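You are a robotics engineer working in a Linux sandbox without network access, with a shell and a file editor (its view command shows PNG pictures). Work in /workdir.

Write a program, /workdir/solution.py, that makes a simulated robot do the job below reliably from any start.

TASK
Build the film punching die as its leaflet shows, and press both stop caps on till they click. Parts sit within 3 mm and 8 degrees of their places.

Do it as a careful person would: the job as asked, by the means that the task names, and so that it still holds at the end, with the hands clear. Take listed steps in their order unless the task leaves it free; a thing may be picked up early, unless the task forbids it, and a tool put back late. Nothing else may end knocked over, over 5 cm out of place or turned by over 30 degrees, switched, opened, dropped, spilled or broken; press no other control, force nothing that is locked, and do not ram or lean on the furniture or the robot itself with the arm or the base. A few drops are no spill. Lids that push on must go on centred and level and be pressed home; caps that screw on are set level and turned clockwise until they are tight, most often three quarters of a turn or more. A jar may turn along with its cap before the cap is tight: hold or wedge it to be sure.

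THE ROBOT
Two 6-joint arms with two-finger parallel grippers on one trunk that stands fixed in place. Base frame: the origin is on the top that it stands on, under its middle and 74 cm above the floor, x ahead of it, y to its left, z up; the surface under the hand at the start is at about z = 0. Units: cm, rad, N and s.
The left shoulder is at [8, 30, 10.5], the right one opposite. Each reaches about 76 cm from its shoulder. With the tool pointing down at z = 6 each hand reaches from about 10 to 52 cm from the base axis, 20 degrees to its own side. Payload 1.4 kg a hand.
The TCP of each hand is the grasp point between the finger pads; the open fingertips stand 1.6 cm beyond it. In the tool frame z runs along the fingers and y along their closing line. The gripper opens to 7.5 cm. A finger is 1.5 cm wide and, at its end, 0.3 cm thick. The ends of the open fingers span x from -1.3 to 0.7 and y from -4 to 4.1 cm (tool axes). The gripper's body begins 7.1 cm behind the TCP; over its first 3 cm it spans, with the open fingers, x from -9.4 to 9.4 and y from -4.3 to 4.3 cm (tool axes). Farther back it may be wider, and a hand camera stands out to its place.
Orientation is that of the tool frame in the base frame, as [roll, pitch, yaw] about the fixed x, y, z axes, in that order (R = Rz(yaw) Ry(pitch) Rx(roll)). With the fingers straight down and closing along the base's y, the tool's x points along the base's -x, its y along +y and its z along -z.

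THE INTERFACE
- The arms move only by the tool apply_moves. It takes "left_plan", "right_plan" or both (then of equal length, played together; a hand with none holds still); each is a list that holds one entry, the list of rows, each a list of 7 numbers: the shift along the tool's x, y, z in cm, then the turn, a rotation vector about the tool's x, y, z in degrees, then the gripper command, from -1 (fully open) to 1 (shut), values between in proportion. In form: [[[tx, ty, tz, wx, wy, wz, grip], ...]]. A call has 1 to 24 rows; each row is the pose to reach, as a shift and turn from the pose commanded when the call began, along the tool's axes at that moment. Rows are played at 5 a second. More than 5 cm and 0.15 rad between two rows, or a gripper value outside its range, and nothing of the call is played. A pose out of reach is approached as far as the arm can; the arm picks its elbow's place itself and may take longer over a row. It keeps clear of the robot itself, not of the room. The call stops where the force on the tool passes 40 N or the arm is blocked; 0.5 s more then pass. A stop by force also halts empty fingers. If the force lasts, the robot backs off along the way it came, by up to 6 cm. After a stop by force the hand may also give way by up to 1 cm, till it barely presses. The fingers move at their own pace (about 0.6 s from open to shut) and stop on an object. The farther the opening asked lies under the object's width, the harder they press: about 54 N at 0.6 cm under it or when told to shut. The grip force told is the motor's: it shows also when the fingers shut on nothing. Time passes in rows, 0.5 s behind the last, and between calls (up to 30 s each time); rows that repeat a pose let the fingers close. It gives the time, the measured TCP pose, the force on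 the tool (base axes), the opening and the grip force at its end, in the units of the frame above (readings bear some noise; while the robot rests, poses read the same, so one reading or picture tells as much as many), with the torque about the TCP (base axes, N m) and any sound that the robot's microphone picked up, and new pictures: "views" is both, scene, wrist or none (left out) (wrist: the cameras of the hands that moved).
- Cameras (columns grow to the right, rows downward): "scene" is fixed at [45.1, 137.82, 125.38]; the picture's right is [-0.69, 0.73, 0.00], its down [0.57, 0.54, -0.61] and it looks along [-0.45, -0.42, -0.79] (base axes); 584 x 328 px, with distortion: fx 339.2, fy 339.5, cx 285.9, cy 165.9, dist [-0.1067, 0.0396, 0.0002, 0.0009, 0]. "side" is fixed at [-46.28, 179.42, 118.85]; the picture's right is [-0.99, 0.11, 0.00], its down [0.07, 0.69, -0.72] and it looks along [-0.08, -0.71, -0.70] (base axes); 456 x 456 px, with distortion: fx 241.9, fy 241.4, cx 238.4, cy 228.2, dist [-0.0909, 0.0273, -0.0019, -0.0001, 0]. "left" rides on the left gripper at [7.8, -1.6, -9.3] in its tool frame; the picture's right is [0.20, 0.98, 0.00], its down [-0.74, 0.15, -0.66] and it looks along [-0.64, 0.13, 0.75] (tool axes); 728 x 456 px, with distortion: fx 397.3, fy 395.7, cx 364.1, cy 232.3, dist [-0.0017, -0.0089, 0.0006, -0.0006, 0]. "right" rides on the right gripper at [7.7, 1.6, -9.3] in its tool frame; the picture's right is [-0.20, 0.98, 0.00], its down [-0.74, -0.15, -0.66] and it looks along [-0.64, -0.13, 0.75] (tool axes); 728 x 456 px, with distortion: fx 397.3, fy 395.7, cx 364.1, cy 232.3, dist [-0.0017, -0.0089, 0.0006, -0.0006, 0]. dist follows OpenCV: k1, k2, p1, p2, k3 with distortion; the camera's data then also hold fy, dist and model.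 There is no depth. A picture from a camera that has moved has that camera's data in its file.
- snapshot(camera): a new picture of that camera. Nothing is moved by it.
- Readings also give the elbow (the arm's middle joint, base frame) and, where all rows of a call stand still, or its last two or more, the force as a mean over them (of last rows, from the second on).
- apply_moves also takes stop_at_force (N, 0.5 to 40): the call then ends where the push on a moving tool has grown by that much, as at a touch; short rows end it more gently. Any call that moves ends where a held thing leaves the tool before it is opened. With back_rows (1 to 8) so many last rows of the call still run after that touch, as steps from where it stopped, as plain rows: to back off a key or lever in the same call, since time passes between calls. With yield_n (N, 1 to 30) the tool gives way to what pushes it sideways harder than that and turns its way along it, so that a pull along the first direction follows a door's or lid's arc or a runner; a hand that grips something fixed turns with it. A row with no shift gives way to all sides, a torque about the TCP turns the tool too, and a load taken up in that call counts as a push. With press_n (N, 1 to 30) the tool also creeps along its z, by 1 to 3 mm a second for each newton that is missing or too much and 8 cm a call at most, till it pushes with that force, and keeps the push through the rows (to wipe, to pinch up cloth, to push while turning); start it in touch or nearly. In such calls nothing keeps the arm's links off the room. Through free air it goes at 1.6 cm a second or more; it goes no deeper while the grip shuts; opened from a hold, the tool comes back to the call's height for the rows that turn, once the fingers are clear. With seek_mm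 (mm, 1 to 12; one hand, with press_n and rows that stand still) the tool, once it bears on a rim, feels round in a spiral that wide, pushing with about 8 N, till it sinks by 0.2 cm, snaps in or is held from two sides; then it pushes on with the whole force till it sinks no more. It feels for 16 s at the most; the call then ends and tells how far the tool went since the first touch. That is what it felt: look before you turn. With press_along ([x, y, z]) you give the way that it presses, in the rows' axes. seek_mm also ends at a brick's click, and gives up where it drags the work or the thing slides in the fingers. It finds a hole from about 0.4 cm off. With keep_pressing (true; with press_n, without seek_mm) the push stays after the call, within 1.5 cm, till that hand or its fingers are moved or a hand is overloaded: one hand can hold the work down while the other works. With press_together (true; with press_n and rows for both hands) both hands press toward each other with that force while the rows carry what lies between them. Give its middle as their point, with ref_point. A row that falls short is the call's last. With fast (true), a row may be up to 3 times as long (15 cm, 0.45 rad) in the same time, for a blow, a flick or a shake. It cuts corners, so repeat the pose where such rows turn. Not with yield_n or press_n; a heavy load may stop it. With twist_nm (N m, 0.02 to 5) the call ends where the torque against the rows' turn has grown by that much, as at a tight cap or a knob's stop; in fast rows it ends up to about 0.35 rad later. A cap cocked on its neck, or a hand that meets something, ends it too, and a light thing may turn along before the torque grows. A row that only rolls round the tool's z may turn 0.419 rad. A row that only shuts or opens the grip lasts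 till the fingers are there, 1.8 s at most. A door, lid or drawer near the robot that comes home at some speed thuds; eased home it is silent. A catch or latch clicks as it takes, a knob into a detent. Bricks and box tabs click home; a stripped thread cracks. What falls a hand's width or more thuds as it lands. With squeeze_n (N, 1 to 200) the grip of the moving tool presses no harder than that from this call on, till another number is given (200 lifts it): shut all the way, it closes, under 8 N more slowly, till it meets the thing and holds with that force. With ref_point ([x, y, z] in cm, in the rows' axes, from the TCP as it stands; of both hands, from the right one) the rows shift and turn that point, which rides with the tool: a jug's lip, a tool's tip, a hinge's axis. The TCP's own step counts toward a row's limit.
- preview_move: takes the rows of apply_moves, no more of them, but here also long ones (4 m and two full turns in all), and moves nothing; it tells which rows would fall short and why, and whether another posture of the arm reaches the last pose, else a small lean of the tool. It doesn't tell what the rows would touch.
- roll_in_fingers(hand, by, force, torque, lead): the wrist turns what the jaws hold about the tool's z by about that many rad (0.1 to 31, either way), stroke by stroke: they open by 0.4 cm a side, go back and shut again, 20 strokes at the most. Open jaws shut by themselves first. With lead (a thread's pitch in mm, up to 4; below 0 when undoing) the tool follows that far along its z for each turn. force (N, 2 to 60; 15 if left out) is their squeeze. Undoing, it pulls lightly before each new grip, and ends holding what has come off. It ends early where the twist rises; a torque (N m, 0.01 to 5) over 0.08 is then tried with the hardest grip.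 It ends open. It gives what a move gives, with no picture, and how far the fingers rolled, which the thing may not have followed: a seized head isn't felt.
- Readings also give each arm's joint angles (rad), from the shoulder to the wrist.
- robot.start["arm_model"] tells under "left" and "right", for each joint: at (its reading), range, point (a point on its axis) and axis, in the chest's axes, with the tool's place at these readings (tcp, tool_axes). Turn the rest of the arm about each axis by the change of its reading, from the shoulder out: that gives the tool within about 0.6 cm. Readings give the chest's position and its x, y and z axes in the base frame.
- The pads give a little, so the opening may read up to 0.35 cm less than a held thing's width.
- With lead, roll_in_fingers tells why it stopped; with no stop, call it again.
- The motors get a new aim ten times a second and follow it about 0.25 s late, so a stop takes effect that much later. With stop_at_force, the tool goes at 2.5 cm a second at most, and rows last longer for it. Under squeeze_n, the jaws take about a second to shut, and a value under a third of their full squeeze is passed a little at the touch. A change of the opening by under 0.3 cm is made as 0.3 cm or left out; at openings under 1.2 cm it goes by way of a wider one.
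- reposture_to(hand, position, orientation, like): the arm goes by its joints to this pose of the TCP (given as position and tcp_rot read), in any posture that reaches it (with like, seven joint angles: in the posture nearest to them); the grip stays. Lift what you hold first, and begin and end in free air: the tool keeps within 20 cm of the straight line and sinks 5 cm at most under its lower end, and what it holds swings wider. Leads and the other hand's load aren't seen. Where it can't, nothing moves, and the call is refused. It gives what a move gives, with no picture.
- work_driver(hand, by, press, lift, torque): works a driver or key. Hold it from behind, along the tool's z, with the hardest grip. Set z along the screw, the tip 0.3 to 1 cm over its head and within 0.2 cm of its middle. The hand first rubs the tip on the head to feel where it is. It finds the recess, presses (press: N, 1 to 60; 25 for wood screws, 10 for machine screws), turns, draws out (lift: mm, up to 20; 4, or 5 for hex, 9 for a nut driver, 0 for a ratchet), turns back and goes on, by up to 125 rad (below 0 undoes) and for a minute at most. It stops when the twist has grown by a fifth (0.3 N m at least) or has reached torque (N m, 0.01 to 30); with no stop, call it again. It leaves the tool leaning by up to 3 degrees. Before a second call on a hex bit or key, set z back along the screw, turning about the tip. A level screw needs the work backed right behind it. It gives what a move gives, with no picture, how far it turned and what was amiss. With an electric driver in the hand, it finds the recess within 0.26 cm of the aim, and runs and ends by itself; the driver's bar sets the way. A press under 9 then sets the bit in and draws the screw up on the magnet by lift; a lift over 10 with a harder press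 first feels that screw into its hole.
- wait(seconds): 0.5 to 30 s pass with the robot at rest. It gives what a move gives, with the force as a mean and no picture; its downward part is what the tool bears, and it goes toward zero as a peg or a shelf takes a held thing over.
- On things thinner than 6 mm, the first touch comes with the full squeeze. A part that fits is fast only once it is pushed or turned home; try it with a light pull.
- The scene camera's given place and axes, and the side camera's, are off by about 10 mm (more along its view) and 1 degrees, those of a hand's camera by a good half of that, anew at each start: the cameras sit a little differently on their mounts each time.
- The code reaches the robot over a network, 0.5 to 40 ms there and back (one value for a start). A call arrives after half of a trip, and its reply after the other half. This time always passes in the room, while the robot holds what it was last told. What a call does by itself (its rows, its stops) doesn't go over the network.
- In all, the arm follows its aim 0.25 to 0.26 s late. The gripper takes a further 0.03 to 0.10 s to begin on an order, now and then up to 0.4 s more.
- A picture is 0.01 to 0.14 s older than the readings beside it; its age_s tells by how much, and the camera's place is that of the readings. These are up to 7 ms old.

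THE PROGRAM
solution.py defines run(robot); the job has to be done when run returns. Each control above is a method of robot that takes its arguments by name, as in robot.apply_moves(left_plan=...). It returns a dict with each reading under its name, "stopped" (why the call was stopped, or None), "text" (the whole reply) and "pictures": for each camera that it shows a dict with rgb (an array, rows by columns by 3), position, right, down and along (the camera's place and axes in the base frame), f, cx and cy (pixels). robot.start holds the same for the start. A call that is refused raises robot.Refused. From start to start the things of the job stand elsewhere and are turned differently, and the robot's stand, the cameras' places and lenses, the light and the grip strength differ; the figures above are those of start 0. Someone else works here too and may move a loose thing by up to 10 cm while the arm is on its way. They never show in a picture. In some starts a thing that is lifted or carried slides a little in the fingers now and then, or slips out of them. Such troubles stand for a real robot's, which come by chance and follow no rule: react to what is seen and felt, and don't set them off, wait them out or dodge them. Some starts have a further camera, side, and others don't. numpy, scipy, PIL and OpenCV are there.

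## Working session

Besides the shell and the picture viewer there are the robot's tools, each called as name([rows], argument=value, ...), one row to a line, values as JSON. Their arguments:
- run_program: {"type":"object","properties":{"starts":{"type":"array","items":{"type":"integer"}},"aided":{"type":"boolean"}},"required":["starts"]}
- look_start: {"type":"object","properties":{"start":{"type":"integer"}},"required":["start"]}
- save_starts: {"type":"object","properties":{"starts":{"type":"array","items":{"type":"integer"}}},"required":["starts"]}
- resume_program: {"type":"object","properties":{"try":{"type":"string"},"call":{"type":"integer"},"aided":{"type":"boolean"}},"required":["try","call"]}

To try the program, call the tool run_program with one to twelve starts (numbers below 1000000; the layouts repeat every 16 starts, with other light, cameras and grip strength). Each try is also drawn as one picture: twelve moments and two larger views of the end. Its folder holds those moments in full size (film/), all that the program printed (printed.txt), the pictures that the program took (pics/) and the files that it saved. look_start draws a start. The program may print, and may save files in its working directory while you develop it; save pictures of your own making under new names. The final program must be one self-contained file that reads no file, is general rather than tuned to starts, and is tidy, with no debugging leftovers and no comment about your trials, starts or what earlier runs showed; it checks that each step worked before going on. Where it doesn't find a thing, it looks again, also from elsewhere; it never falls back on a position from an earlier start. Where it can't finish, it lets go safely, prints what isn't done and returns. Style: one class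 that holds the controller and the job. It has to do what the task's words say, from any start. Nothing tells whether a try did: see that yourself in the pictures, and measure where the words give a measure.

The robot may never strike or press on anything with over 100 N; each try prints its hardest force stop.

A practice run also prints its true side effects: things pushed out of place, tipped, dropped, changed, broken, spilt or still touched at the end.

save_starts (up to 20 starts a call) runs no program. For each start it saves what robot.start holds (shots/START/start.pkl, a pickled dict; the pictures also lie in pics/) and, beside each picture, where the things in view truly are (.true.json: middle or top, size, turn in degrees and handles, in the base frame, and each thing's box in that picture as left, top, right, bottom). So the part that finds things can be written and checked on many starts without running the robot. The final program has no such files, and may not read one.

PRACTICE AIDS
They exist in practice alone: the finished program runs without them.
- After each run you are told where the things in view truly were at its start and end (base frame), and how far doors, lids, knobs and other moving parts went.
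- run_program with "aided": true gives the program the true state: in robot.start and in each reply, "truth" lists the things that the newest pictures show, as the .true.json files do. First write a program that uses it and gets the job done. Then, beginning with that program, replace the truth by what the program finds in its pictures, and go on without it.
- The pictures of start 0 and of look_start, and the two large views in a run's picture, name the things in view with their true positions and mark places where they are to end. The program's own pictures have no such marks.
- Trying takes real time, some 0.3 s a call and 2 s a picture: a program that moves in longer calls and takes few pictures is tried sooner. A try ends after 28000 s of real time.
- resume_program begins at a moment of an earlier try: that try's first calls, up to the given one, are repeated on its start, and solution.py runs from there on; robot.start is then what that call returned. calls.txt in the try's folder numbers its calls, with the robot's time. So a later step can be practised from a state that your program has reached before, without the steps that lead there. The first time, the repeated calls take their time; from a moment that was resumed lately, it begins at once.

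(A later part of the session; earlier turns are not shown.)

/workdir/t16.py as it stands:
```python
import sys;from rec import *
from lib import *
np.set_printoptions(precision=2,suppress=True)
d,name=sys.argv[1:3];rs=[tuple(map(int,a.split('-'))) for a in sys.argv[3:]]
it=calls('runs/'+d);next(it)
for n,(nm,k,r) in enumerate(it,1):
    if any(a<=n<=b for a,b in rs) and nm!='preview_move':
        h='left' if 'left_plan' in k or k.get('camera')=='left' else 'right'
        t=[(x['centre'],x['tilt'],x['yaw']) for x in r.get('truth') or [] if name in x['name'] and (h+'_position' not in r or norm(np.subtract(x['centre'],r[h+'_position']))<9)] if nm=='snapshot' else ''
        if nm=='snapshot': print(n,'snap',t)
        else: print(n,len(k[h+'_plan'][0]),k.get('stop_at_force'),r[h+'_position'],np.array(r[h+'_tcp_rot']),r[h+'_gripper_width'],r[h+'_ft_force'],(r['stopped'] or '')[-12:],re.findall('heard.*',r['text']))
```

```bash
cd /workdir && f() { W=150 ./lg 028_start$1 "press|offset|ENTERED|heard: thud|PICKED|HEIGHT|THINGS|SET DOWN" | sed 's/array//g; s/  */ /g' ; }; echo == 0; f 0 | awk '/STEP 7/,0' | head -22; echo == 1; f 1 | awk '/STEP 1/,/STEP 2/'; f 1 | awk '/STEP 5/,0' | head -8; echo == 2; f 2 | awk '/STEP 5/,0' | head -16; echo == 3; f 3 | awk '/STEP 4/,0' | grep -v PLAN| head -24
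```

```text
== 0
[559] STEP 7 spring t=773 real 591
[696] PLAN spring [13.01 26.79] left cost 7.5 pitch -0.35 grasp 11 67 
[713] DROP spring at [24.57 41.81 18.02]
[722] PLAN spring [18.4 9.06] left cost 3.4 pitch 0.00 grasp 14 42 
[761] STEP 8 spring t=871 real 675
[761] SEARCH spring 0
[771] CHANGES [([11.81, 33.92, 0. ])]
[888] >> left hand out of reach, approached as far as the arm can: row 16 (row 16: the arm would meet the robot's body; short by 0.4 cm and 0.035 r
[888] SETBACK the arm was stopped on its way
[889] >> left hand out of reach, approached as far as the arm can: row 4 (row 4: the arm would meet the robot's body; short by 0.7 cm and 0.0 rad)
[890] SEARCH spring 1
[928] CHANGES [([11.72, 34.08, 0. ]), ([ 34.8 , -49.77, 0. ])]
[1067] >> left hand out of reach, approached as far as the arm can: row 10 (row 10: the arm would meet the robot's body; short by 0.6 cm and 0.052 
[1067] SETBACK the arm was stopped on its way
[1068] >> left hand out of reach, approached as far as the arm can: row 5 (row 5: the arm would meet the robot's body; short by 0.5 cm and 0.0 rad)
[1069] SEARCH spring 2
[1106] CHANGES [([11.79, 34.28, 0. ]), ([ 32.69, -48.27, 0. ]), ([28.7 , 32.48, 2.21])]
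[1252] >> left hand out of reach, approached as far as the arm can: row 10 (row 10: the arm would meet the robot's body; short by 0.4 cm and 0.035 
[1252] SETBACK the arm was stopped on its way
[1253] >> left hand out of reach, approached as far as the arm can: row 5 (row 5: the arm would meet the robot's body; short by 0.6 cm and 0.0 rad)
[1254] SEARCH spring 3
[1291] CHANGES [([27.69, 30.95, 0. ])]
== 1
[64] STEP 1 dowel t=114 real 104
[71] PLAN dowel [ 24.93 -11.22] left cost 4.7 pitch 0.00 grasp 84 21 
[86] DROP dowel at [24.03 13.24 18.71]
[89] SEARCH dowel 0
[100] CHANGES [([27.74, 9.67, 2.2 ]), ([15.12, 5.32, 0.8 ])]
[106] IDENTIFIED [27.74 9.67 2.2 ] lying dowel [27.67 9.87] 144 TRUE [27.1, 8.6, 2.6] yaw -126.0 tilt 90
[108] PLAN lying dowel [27.67 9.87] right cost 11.1 pitch -0.62 grasp 11 5 STAGE [20.35 -0.03] dowel
[149] IDENTIFIED [20.24 -0.22 0. ] dowel [20.09 -0.29] 0 TRUE [19.3, -1.6, 2.0] yaw 22.0 tilt 0
[165] PLAN dowel [20.09 -0.29] right cost 4.6 pitch 0.00 grasp 77 63 
[210] STEP 2 die plate t=312 real 250
[399] STEP 5 square punch t=531 real 450
[401] PLAN square punch [17.24 -4.88] left cost 3.4 pitch 0.00 grasp 14 0 
[420] DROP square punch at [25.36 14.79 18.71]
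[423] SEARCH square punch 0
[433] CHANGES [([22.64, 4.51, 0. ]), ([29.99, 20.57, 2.2 ]), ([29.18, 4.74, 2.2 ])]
[438] IDENTIFIED [22.64 4.51 0. ] lying square punch [22.48 4.1 ] 113 TRUE [21.8, 3.1, 0.8] yaw 111.0 tilt 90
[438] PLAN none
[438] PLAN none
== 2
[699] STEP 5 square punch t=628 real 559
[729] PLAN none
[759] PLAN none
[759] SEARCH square punch 0
[769] CHANGES [([ 31.81, -41.98, 0. ]), ([30.1 , 36.1 , 2.21])]
[777] IDENTIFIED [ 31.81 -41.98 0. ] nothing TRUE [14.9, 28.3, 1.7] yaw -124.0 tilt 0
[783] IDENTIFIED [30.1 36.1 2.21] nothing TRUE [14.9, 28.3, 1.7] yaw -124.0 tilt 0
[813] PLAN none
[843] PLAN none
[843] SEARCH square punch 1
[881] CHANGES [([28.55, 23.38, 2.2 ])]
[886] IDENTIFIED [28.55 23.38 2.2 ] nothing TRUE [14.9, 28.3, 1.7] yaw -124.0 tilt 0
[886] SEARCH square punch 2
[923] CHANGES []
[946] PLAN square punch [13.84 28.52] left cost 10.8 pitch -0.35 grasp 4 4 
[949] >> left hand out of reach, approached as far as the arm can: row 2 (row 2: the arm would meet the robot's body; short by 0.5 cm and 0.035 rad
== 3
[276] STEP 4 pilot punch t=398 real 337
[295] DROP pilot punch at [20.89 8.61 18.53]
[298] SEARCH pilot punch 0
[310] CHANGES [([20.02, 9.07, 0. ]), ([29.56, 20.42, 0. ])]
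[316] IDENTIFIED [20.02 9.07 0. ] nothing TRUE [19.7, 9.0, 0.7] yaw 36.0 tilt 90
[321] IDENTIFIED [29.56 20.42 0. ] nothing TRUE [19.7, 9.0, 0.7] yaw 36.0 tilt 90
[326] SETBACK the pilot punch is not where it was seen
[328] SEARCH pilot punch 1
[354] CHANGES [([20.02, 9.11, 0. ])]
[359] IDENTIFIED [20.02 9.11 0. ] lying pilot punch [20.15 8.83] 126 TRUE [19.7, 9.0, 0.7] yaw 36.0 tilt 90
[991] END t=1369 real 1014
```

```bash
cd /workdir && W=150 ./lg 028_start3 "offset|ENTERED|heard: thud|HEIGHT|THINGS|SET DOWN|press 9" | sed 's/array//g; s/  */ /g' | awk '/IDENTIFIED.*lying pilot/,0' | head -24; python3 t16.py 028_start3 pilot 380-412 | cut -c1-130
```

```text
[359] IDENTIFIED [20.02 9.11 0. ] lying pilot punch [20.15 8.83] 126 TRUE [19.7, 9.0, 0.7] yaw 36.0 tilt 90
[386] PLAN lying pilot punch [20.15 8.83] left cost 4.0 pitch 0.00 grasp 6 6 STAGE [30. 34.46] lying pilot punch
[403] PICKED width 1.15 hold (-0.07 0.00 -0.02|0.0 0.2 0.0)
[410] press 8 dz -0.09 F [ 1.1 -0.4 1.4]
[422] PLAN lying pilot punch [29.95 34.5 ] left cost 2.5 pitch 0.00 grasp 6 6 STAGE [34. 30.46] lying pilot punch
[440] PICKED width 1.15 hold (0.05 0.00 0.01|0.0 0.0 0.0)
[448] press 8 dz -0.12 F [ 0.1 -0.4 0.4]
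[463] PLAN lying pilot punch [33.9 30.52] left cost 3.0 pitch 0.00 grasp 6 6 STAGE [36. 36.45] lying pilot punch
[480] PICKED width 1.15 hold (-0.08 0.00 -0.02|0.0 0.1 0.0)
[487] press 8 dz -0.23 F [-0.1 0.5 -0.2]
[502] PLAN lying pilot punch [35.86 36.36] left cost 2.8 pitch 0.00 grasp 6 6 STAGE [30. 34.44] lying pilot punch
[518] PICKED width 1.15 hold (0.04 0.00 -0.06|0.0 0.0 0.0)
[526] press 8 dz -0.05 F [1. 0.5 0. ]
[537] PLAN lying pilot punch [29.95 34.45] left cost 2.9 pitch 0.00 grasp 6 6 STAGE [34. 30.44] lying pilot punch
[554] PICKED width 1.15 hold (-0.01 0.00 -0.08|0.0 -0.1 0.0)
[560] press 8 dz -0.10 F [-0.2 -0.4 0.3]
[579] PLAN lying pilot punch [33.8 30.41] left cost 2.9 pitch 0.00 grasp 6 6 STAGE [30. 34.43] lying pilot punch
[596] PICKED width 1.13 hold (0.09 0.00 0.01|0.0 0.4 0.0)
[603] press 8 dz -0.10 F [-0.2 0.3 -0.3]
[619] PLAN lying pilot punch [29.88 34.47] left cost 3.1 pitch 0.00 grasp 6 6 STAGE [30. 26.42] lying pilot punch
[635] PICKED width 1.17 hold (-0.00 0.00 -0.13|0.0 -0.1 0.0)
[643] press 8 dz -0.01 F [-1.8 -0.1 0. ]
[654] PLAN lying pilot punch [29.88 26.53] left cost 2.8 pitch 0.00 grasp 6 6 STAGE [30. 34.43] lying pilot punch
[670] PICKED width 1.15 hold (0.10 0.00 0.09|-0.0 0.2 0.0)
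387 17 None [19.89, 9.3, 6.57] [3.13 0.01 2.12] 2.9 [-0.3, -0.5, 0.9]  []
388 2 None [19.9, 9.39, 6.36] [3.12 0.01 2.13] 2.9 [-1.2, 0.5, 1.2]  []
389 snap [([19.7, 9.0, 0.7], 90, 36.0)]
390 7 15 [19.95, 9.32, 3.59] [ 3.12 -0.    2.14] 2.9 [0.1, -0.8, 2.0]  []
391 snap [([19.7, 9.0, 0.7], 90, 36.0)]
392 3 15 [19.88, 9.39, 2.52] [ 3.13 -0.01  2.13] 2.9 [-1.4, 4.0, 0.6]  []
393 2 15 [19.92, 9.44, 2.54] [ 3.13 -0.01  2.13] 2.9 [-0.1, 0.6, -1.4]  []
394 22 9 [19.95, 9.39, 1.77] [ 3.13 -0.01  2.13] 2.9 [1.1, -1.7, -0.1] the tool got []
395 18 9 [19.87, 9.35, 1.78] [ 3.13 -0.01  2.13] 2.9 [0.7, -0.7, 0.0] the tool got []
396 3 None [19.92, 9.33, 1.99] [ 3.13 -0.01  2.13] 2.9 [-0.3, 0.2, -0.8]  []
397 2 15 [19.9, 9.24, 2.13] [3.12 0.   2.13] 2.9 [2.1, -1.9, -0.5]  []
398 2 15 [19.84, 9.27, 1.91] [3.12 0.   2.13] 2.9 [0.9, -0.8, -0.9]  []
399 2 15 [19.78, 9.41, 1.91] [3.12 0.   2.12] 2.9 [1.3, 0.6, 0.2]  []
400 snap [([19.7, 9.0, 0.7], 90, 36.0)]
401 4 None [19.78, 9.39, 1.95] [3.12 0.01 2.12] 1.15 [1.0, -0.9, 0.7]  []
402 11 None [19.83, 9.31, 6.53] [3.12 0.01 2.12] 1.15 [-0.5, -0.3, -0.8]  []
403 8 None [18.22, 11.33, 17.59] [3.13 0.11 2.11] 1.15 [2.6, -1.9, 1.7]  []
404 24 None [29.75, 33.87, 9.01] [-3.14  0.02 -2.17] 1.15 [0.4, -0.5, 1.2]  []
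405 3 None [29.59, 33.78, 6.55] [-3.14  0.02 -2.17] 1.15 [0.1, -0.4, 1.7]  []
406 2 None [29.43, 34.0, 6.33] [ 3.13  0.02 -2.17] 1.15 [0.5, -0.4, 0.7]  []
407 snap [([30.0, 34.3, 5.4], 90, 149.0)]
408 7 15 [29.52, 34.06, 3.76] [ 3.13  0.02 -2.17] 1.15 [0.0, -0.6, 0.6]  []
409 23 8 [29.38, 34.09, 1.66] [ 3.12  0.01 -2.17] 1.15 [-0.4, -0.8, 0.4] the tool got []
410 16 8 [29.34, 34.08, 1.66] [ 3.12  0.01 -2.17] 1.15 [1.1, -0.4, 1.4] the tool got []
411 2 15 [29.36, 34.06, 1.66] [ 3.12  0.01 -2.17] 1.15 [1.2, 0.2, 0.1]  []
412 2 15 [29.39, 34.14, 1.71] [ 3.13  0.02 -2.17] 1.15 [2.2, 0.1, 0.2]  []
```

```bash
cd /workdir; ls; wc -l src/*.py
```

```text
__pycache__
ba.py
ba2.py
ba3.py
build.py
cal.py
crop.py
dbg.py
dd.py
dev.py
dv.py
e1.py
e2.py
e3.py
e4.py
e5.py
ed.py
edge.py
edit1.py
edit2.py
edit3.py
fallback1.py
g1.pkl
g2.pkl
geom.py
kfit.py
kin.py
lg
lib.py
mont.py
o0.txt
o1.txt
offers0.pkl
offers1.pkl
pics
poses9.pkl
raw.py
rec.py
replay.py
runs
shots
show.py
slides.py
sm.py
solution.py
src
src_old1
src_old2
src_old3
src_old4
src_old5
start0
stub.py
t.py
t10.py
t11.py
t12.py
t13.py
t14.py
t15.py
t16.py
t17.py
t18.py
t19.py
t2.py
t3.py
t4.py
t5.py
t6.py
t7.py
t8.py
t9.py
tools_list.py
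tplan.py
truth.pkl
v
vis.py
   67 src/a_head.py
  289 src/b_shapes.py
  208 src/c_vision.py
  133 src/d_arm.py
   63 src/d_grasps.py
  353 src/e_control.py
  220 src/f_plan.py
  383 src/g_job.py
 1716 total
```

```bash
cd /workdir; cat src/a_head.py src/d_arm.py src/d_grasps.py
```

```text
"""Builds the film punching die: dowels, die plate, guide plate, punches, springs, top plate, caps.

All measuring is done with the hand cameras, by fitting the edges of part models to the pictures.
The same fits calibrate the arms, whose readings are some degrees off. Units: cm, rad, N.
"""
import re
from itertools import product
from types import SimpleNamespace as Bag

import cv2
import numpy as np
from numpy.linalg import inv
from scipy.optimize import least_squares
from scipy.spatial import ConvexHull
from scipy.spatial.transform import Rotation

HANDS = ("left", "right")
UP = np.array([0.0, 0.0, 1.0])
DEG = np.pi / 180


# ---------------------------------------------------------------- frames

def frame(turn=(0, 0, 0), place=(0, 0, 0)):
    """A 4 x 4 pose from a rotation vector or matrix and a position."""
    pose = np.eye(4)
    turn = np.asarray(turn, float)
    pose[:3, :3] = turn if turn.ndim == 2 else cv2.Rodrigues(turn)[0]
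    pose[:3, 3] = place
    return pose


def flat(x, y, yaw=0.0, z=0.0):
    return frame((0, 0, yaw), (x, y, z))


def shift(x=0.0, y=0.0, z=0.0):
    return frame(place=(x, y, z))


def carry(pose, points):
    return np.asarray(points) @ pose[:3, :3].T + pose[:3, 3]


def turn_of(matrix):
    return Rotation.from_matrix(matrix.reshape(-1, 3, 3)).as_rotvec().reshape(matrix.shape[:-1])


def twist(pose):
    """Position and rotation vector of one pose or of many."""
    return np.concatenate([pose[..., :3, 3], turn_of(pose[..., :3, :3])], -1)


def untwist(x):
    return frame(x[3:], x[:3])


def yaw_of(pose):
    return np.arctan2(pose[1, 0], pose[0, 0])


def norm(v):
    return np.linalg.norm(v, axis=-1)


def unit(v):
    return v / (norm(v)[..., None] + 1e-12)


# ---------------------------------------------------------------- arm model

JOINTS = [0, 1, 3, 4, 5, 6]
# An arm's errors: each joint's offset, its sag for each N m, and a twist of the hand on its flange.
USUAL_ERRORS = np.r_[np.zeros(6), np.array([0, 0.15, 0.15, 0.8, 0.8, 0]) * DEG, np.zeros(6)]
ERROR_SPREAD = np.r_[np.full(6, 2.5 * DEG), np.array([0.01, 0.15, 0.15, 0.5, 0.5, 0.01]) * DEG, np.full(3, 0.3), np.full(3, 0.3 * DEG)]
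JOINT_PLAY = np.array([0.1, 0.1, 0.1, 0.15, 0.15, 0.15]) * DEG


def new_arm(start, hand):
    model, chest = start["arm_model"][hand], np.array(start["chest position"])
    axes = unit(np.array(model["axis"])[JOINTS])
    low, high = np.array(model["range"])[JOINTS].T
    tool = frame(Rotation.from_matrix(np.array(model["tool_axes"]).T).as_matrix(), np.array(model["tcp"]) + chest)
    return Bag(zero=np.array(model["at"])[JOINTS], low=low, high=high, axes=axes, points=np.array(model["point"])[JOINTS] + chest,
               crosses=np.cross(np.eye(3), axes[:, None]), tool=tool, errors=USUAL_ERRORS.copy())


def forward(arm, joints):
    """Tool pose, joint axes and points on them, for one set of joint angles or for many."""
    joints = np.asarray(joints, float)
    turn = np.broadcast_to(np.eye(3), joints.shape[:-1] + (3, 3))
    place, axes, points = np.zeros(joints.shape[:-1] + (3,)), [], []
    for k in range(6):
        axes.append(turn @ arm.axes[k])
        points.append(turn @ arm.points[k] + place)
        angle = (joints[..., k] - arm.zero[k])[..., None, None]
        turn = turn @ (np.eye(3) + np.sin(angle) * arm.crosses[k] + (1 - np.cos(angle)) * arm.crosses[k] @ arm.crosses[k])
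        place = points[-1] - turn @ arm.points[k]
    pose = np.zeros(joints.shape[:-1] + (4, 4))
    pose[..., :3, :3], pose[..., :3, 3], pose[..., 3, 3] = turn, place, 1
    return pose @ arm.tool, np.stack(axes, -2), np.stack(points, -2)


def inverse(arm, goal, joints=None, low=None, high=None):
    """Joint angles for one tool pose or for many, and how far each stays off (cm)."""
    low, high = (arm.low, arm.high) if low is None else (low, high)
    if joints is None:
        heading = np.arctan2(goal[..., 1, 3] - arm.points[0, 1], goal[..., 0, 3] - arm.points[0, 0])
        roll = (heading - np.arctan2(goal[..., 1, 1], goal[..., 0, 1]) + np.pi / 2 + np.pi) % (2 * np.pi) - np.pi
        joints = np.zeros(heading.shape + (6,)) + (0, 0.5, 1.6, 1.0, 1.57, 0)
        joints[..., 0], joints[..., 5] = heading * arm.axes[0, 2], np.clip(-roll * np.sign(arm.axes[5, 2]), -2, 2)
    joints = np.zeros(goal.shape[:-2] + (6,)) + joints
    for _ in range(25):
        pose, axes, points = forward(arm, joints)
        turn = turn_of(goal[..., :3, :3] @ np.swapaxes(pose[..., :3, :3], -1, -2))
        miss = np.concatenate([goal[..., :3, 3] - pose[..., :3, 3], 20 * turn], -1)
        if norm(miss).max() < 1e-3:
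            break
        slopes = np.concatenate([np.cross(axes, pose[..., None, :3, 3] - points), 20 * axes], -1)
        step = np.linalg.solve(slopes @ np.swapaxes(slopes, -1, -2) + np.eye(6), slopes @ miss[..., None])[..., 0]
        joints = np.clip(joints + step / np.maximum(1, np.abs(step).max(-1, keepdims=True) / 0.4), low, high)
    return joints, norm(miss)


def gravity(arm, joints):
    """About the torques (N m) that the arm's own weight puts on its joints."""
    pose, axes, points = forward(arm, joints)
    middles = (points[..., 1:5, :] + points[..., 2:, :]) / 2
    centres = np.concatenate([middles, (pose @ (-3.0, 0, -10, 1))[..., None, :3]], -2)
    weights = np.triu(np.ones((6, 6)))[:, 1:] * (14.7, 9.8, 4.4, 3.9, 7.8)
    levers = weights @ centres - weights.sum(1)[:, None] * points
    return (np.cross(levers, -UP) * axes).sum(-1) / 100


def true_tool(arm, joints, errors=None, torques=None):
    """Where the tool is when the joints read so."""
    errors = arm.errors if errors is None else errors
    torques = gravity(arm, joints) if torques is None else torques
    return forward(arm, joints + errors[:6] + errors[6:12] * torques)[0] @ untwist(errors[12:])


def joints_for(arm, goal, joints=None):
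    """What the joints must read for the tool to be at one pose or many, and how far it stays off."""
    bias = arm.errors[:6] + arm.errors[6:12] * gravity(arm, arm.zero if joints is None else joints)
    goal = goal @ inv(untwist(arm.errors[12:]))
    true, miss = inverse(arm, goal, None if joints is None else joints + bias, arm.low + bias - 0.02, arm.high + bias + 0.02)
    joints = true - arm.errors[:6] - arm.errors[6:12] * gravity(arm, true - bias)
    return joints, miss + 30 * np.maximum(0, np.maximum(arm.low - joints, joints - arm.high).max(-1))


def play_about(arm, joints, origin):
    """Covariance of the twist about origin that the joints' play causes."""
    _, axes, points = forward(arm, joints)
    effect = np.c_[np.cross(axes, origin[:3, 3] - points) @ origin[:3, :3], axes @ origin[:3, :3]] * JOINT_PLAY[:, None]
    return effect.T @ effect + np.diag(np.square([0.02] * 3 + [0.03 * DEG] * 3))


def new_sighting(arm, view, camera, mark, pose, info):
    """A mark's pose as one picture shows it, with its weights."""
    cover = inv(info + np.diag(1 / np.square([3, 3, 3, 0.3, 0.3, 0.3]))) + play_about(arm, view.joints, pose)
    return Bag(hand=view.hand, joints=view.joints, torques=gravity(arm, view.joints), mark=mark, seen=inv(camera) @ pose,
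               weights=inv(np.linalg.cholesky(cover)), miss=0.0)


def calibrate(arms, sightings):
    """Fits the arms' errors and the places of the marks (things that lie flat) to all sightings."""
    marks = list({id(s.mark): s.mark for s in sightings}.values())
    index = {id(mark): k for k, mark in enumerate(marks)}
    size = len(USUAL_ERRORS)
    groups = []
    for k, hand in enumerate(HANDS):
        own = [s for s in sightings if s.hand == hand]
        if own:
            groups.append(Bag(arm=arms[hand], own=own, span=slice(k * size, (k + 1) * size), marks=[index[id(s.mark)] for s in own],
                              **{name: np.array([getattr(s, name) for s in own]) for name in ("joints", "torques", "seen", "weights")}))

    def misses(x):
        poses = np.array([flat(*place) for place in x[2 * size:].reshape(-1, 3)])
        seen = [true_tool(g.arm, g.joints, x[g.span], g.torques) @ g.arm.mount @ g.seen for g in groups]
        return np.vstack([(g.weights @ twist(inv(pose) @ poses[g.marks])[..., None])[..., 0] for g, pose in zip(groups, seen)])

    x = np.concatenate([arms[hand].errors for hand in HANDS] + [(*mark.pose[:2, 3], yaw_of(mark.pose)) for mark in marks])
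    usual = np.r_[USUAL_ERRORS, USUAL_ERRORS, x[2 * size:]]
    prior = np.diag(1 / np.square(np.r_[ERROR_SPREAD, ERROR_SPREAD, np.full(3 * len(marks), 30.0)]))
    for _ in range(12):
        miss = misses(x)
        slopes = np.stack([(misses(x + 1e-5 * way) - miss).ravel() / 1e-5 for way in np.eye(len(x))], 1)
        scale = max(4.0, 1.5 * np.median(norm(miss)))
        weight = np.repeat(1 / (1 + np.square(norm(miss) / scale)), 6)
        normal = slopes.T @ (slopes * weight[:, None]) + prior
        step = np.linalg.solve(normal, prior @ (usual - x) - slopes.T @ (weight * miss.ravel()))
        x = x + step
        if step @ normal @ step < 0.5:
            break
    for sighting, miss in zip([s for g in groups for s in g.own], norm(misses(x))):
        sighting.miss = miss
    for g in groups:
        g.arm.errors = x[g.span]
    for mark, place in zip(marks, x[2 * size:].reshape(-1, 3)):
        mark.pose = flat(*place)


# ---------------------------------------------------------------- grasps and seats

DOWN = frame((0, np.pi, 0))
OVER_PARTS = 4.7
# How far the hand leans about its closing line, the camera's side down. A fallen part is taken with the
# other side as far down as it goes, and set down a quarter turn further.
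PITCHES = (0.0, 0.17, -0.17, 0.35, -0.35, 0.55, -0.55)
RIGHTING_PITCH = -0.62


def grasps_of(name, height, squeeze=200, push=0, middle=0.0):
    """All ways to take a part from above, with the fingertips at a height over its foot."""
    kind = KINDS[name]
    size = np.ptp(kind.outline, axis=0)
    long = size[0] > 7
    yaws = np.arange(0, 360, 180 if long or kind.then == kind.part else 90 if kind.turns else 15) * DEG
    pitches, ahead = (PITCHES[:5] + (RIGHTING_PITCH,), -0.45) if kind.then else (PITCHES, 0.6)
    ways = np.array([(yaw, pitch, slide) for yaw in yaws for pitch in pitches for slide in ((0, -2.5, 2.5) if long else (0,))])
    poses = np.array([flat(middle, 0, yaw, height + 0.75 * abs(np.sin(pitch))) @ shift(slide + ahead * np.tan(pitch))
                      @ frame((0, -pitch, 0)) @ DOWN @ shift(z=-TOUCH) for yaw, pitch, slide in ways])
    apart = (ways[:, None, 0] - ways[:, 0]) * kind.turns / (2 * np.pi)
    alike = (np.abs(ways[:, None, 1:] - ways[:, 1:]).max(-1) < 1e-6) & (np.abs(apart - np.rint(apart)) < 1e-6)
    costs = np.abs(ways[:, 1]) * (3 + 3 * (ways[:, 1] > 0) * (not long)) + 0.4 * np.abs(ways[:, 2])
    return Bag(poses=poses, widths=np.where(np.abs(np.sin(ways[:, 0])) > 0.9, *size), costs=costs, alike=alike,
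               righting=(ways[:, 0] == 0) & (ways[:, 1] == RIGHTING_PITCH), height=height, squeeze=squeeze, push=push)


def righted(kind):
    """The pose of a fallen part that has been turned a quarter back. A low one is left leaning, to keep the camera off the bench."""
    lean = 10 * DEG if KINDS[kind.then].tall < 3.1 else 0
    pose = KINDS[kind.then].own @ inv(kind.own) @ frame((0, lean, 0))
    return shift(z=-carry(pose, kind.shape.corners)[:, 2].min()) @ pose


# For each part: the height of the fingertips over its foot, the squeeze, the push that takes it home, and where along x it is taken.
GRASPS = {name: grasps_of(name, *how) for name, *how in (
    ("dowel", RACK_TOP + 0.25, 200, 20), ("die plate", 0.15, 200, 12), ("guide plate", 0.15, 200, 12),
    ("pilot punch", SHANK + 0.35, 200, 12), ("square punch", SHANK + 0.35, 200, 12), ("window punch", SHANK + 0.35, 200, 12),
    ("spring", 1.8, 20, 10), ("top plate", 0.15, 200, 10), ("cap", 0.3, 40, 20),
    ("lying dowel", 0.1), ("lying spring", 0.4, 20), ("lying cap", 0.35, 40, 0, -0.5),
    ("lying pilot punch", 0.15, 200, 0, 0.45), ("lying square punch", 0.15, 200, 0, 0.45),
    ("lying window punch", 0.6, 200, 0, 0.45), ("edgewise window punch", 0.6, 200, 0, 0.45),
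    ("upturned cap", 0.3, 40), ("upturned pilot punch", 0.3), ("upturned square punch", 0.3), ("upturned window punch", 0.3))}
CLOSE_LOOKS = grasps_of("spring", OVER_PARTS)
PLATE_SEAT = flat(0, 0, -np.pi / 2)
# The leaflet's steps: the part, its seat in the base's frame, and how far over the seat it meets its guide.
STEPS = (
    ("dowel", flat(0, DOWEL_Y, 0, 0.8), 1.4),
    ("dowel", flat(0, -DOWEL_Y, 0, 0.8), 1.4),
    ("die plate", PLATE_SEAT @ shift(z=BASE_TOP), 2.6),
    ("guide plate", PLATE_SEAT @ shift(z=BASE_TOP + 1.0), 1.6),
    ("pilot punch", PLATE_SEAT @ shift(*PILOT_AT, 4.0 - SHANK), SHANK),
    ("square punch", PLATE_SEAT @ shift(*SQUARE_AT, 4.0 - SHANK), SHANK),
    ("window punch", PLATE_SEAT @ shift(*WINDOW_AT, 4.0 - SHANK), SHANK),
    ("spring", flat(0, PILLAR_Y, 0, BASE_TOP), PILLAR_TOP - BASE_TOP),
    ("spring", flat(0, -PILLAR_Y, 0, BASE_TOP), PILLAR_TOP - BASE_TOP),
    ("top plate", PLATE_SEAT @ shift(z=6.0), PILLAR_TOP - 6.0),
    ("cap", flat(0, PILLAR_Y, 0, 7.3), PILLAR_TOP - 7.3),
    ("cap", flat(0, -PILLAR_Y, 0, 7.3), PILLAR_TOP - 7.3),
)
PARTS = [name for name, _, _ in STEPS]
```

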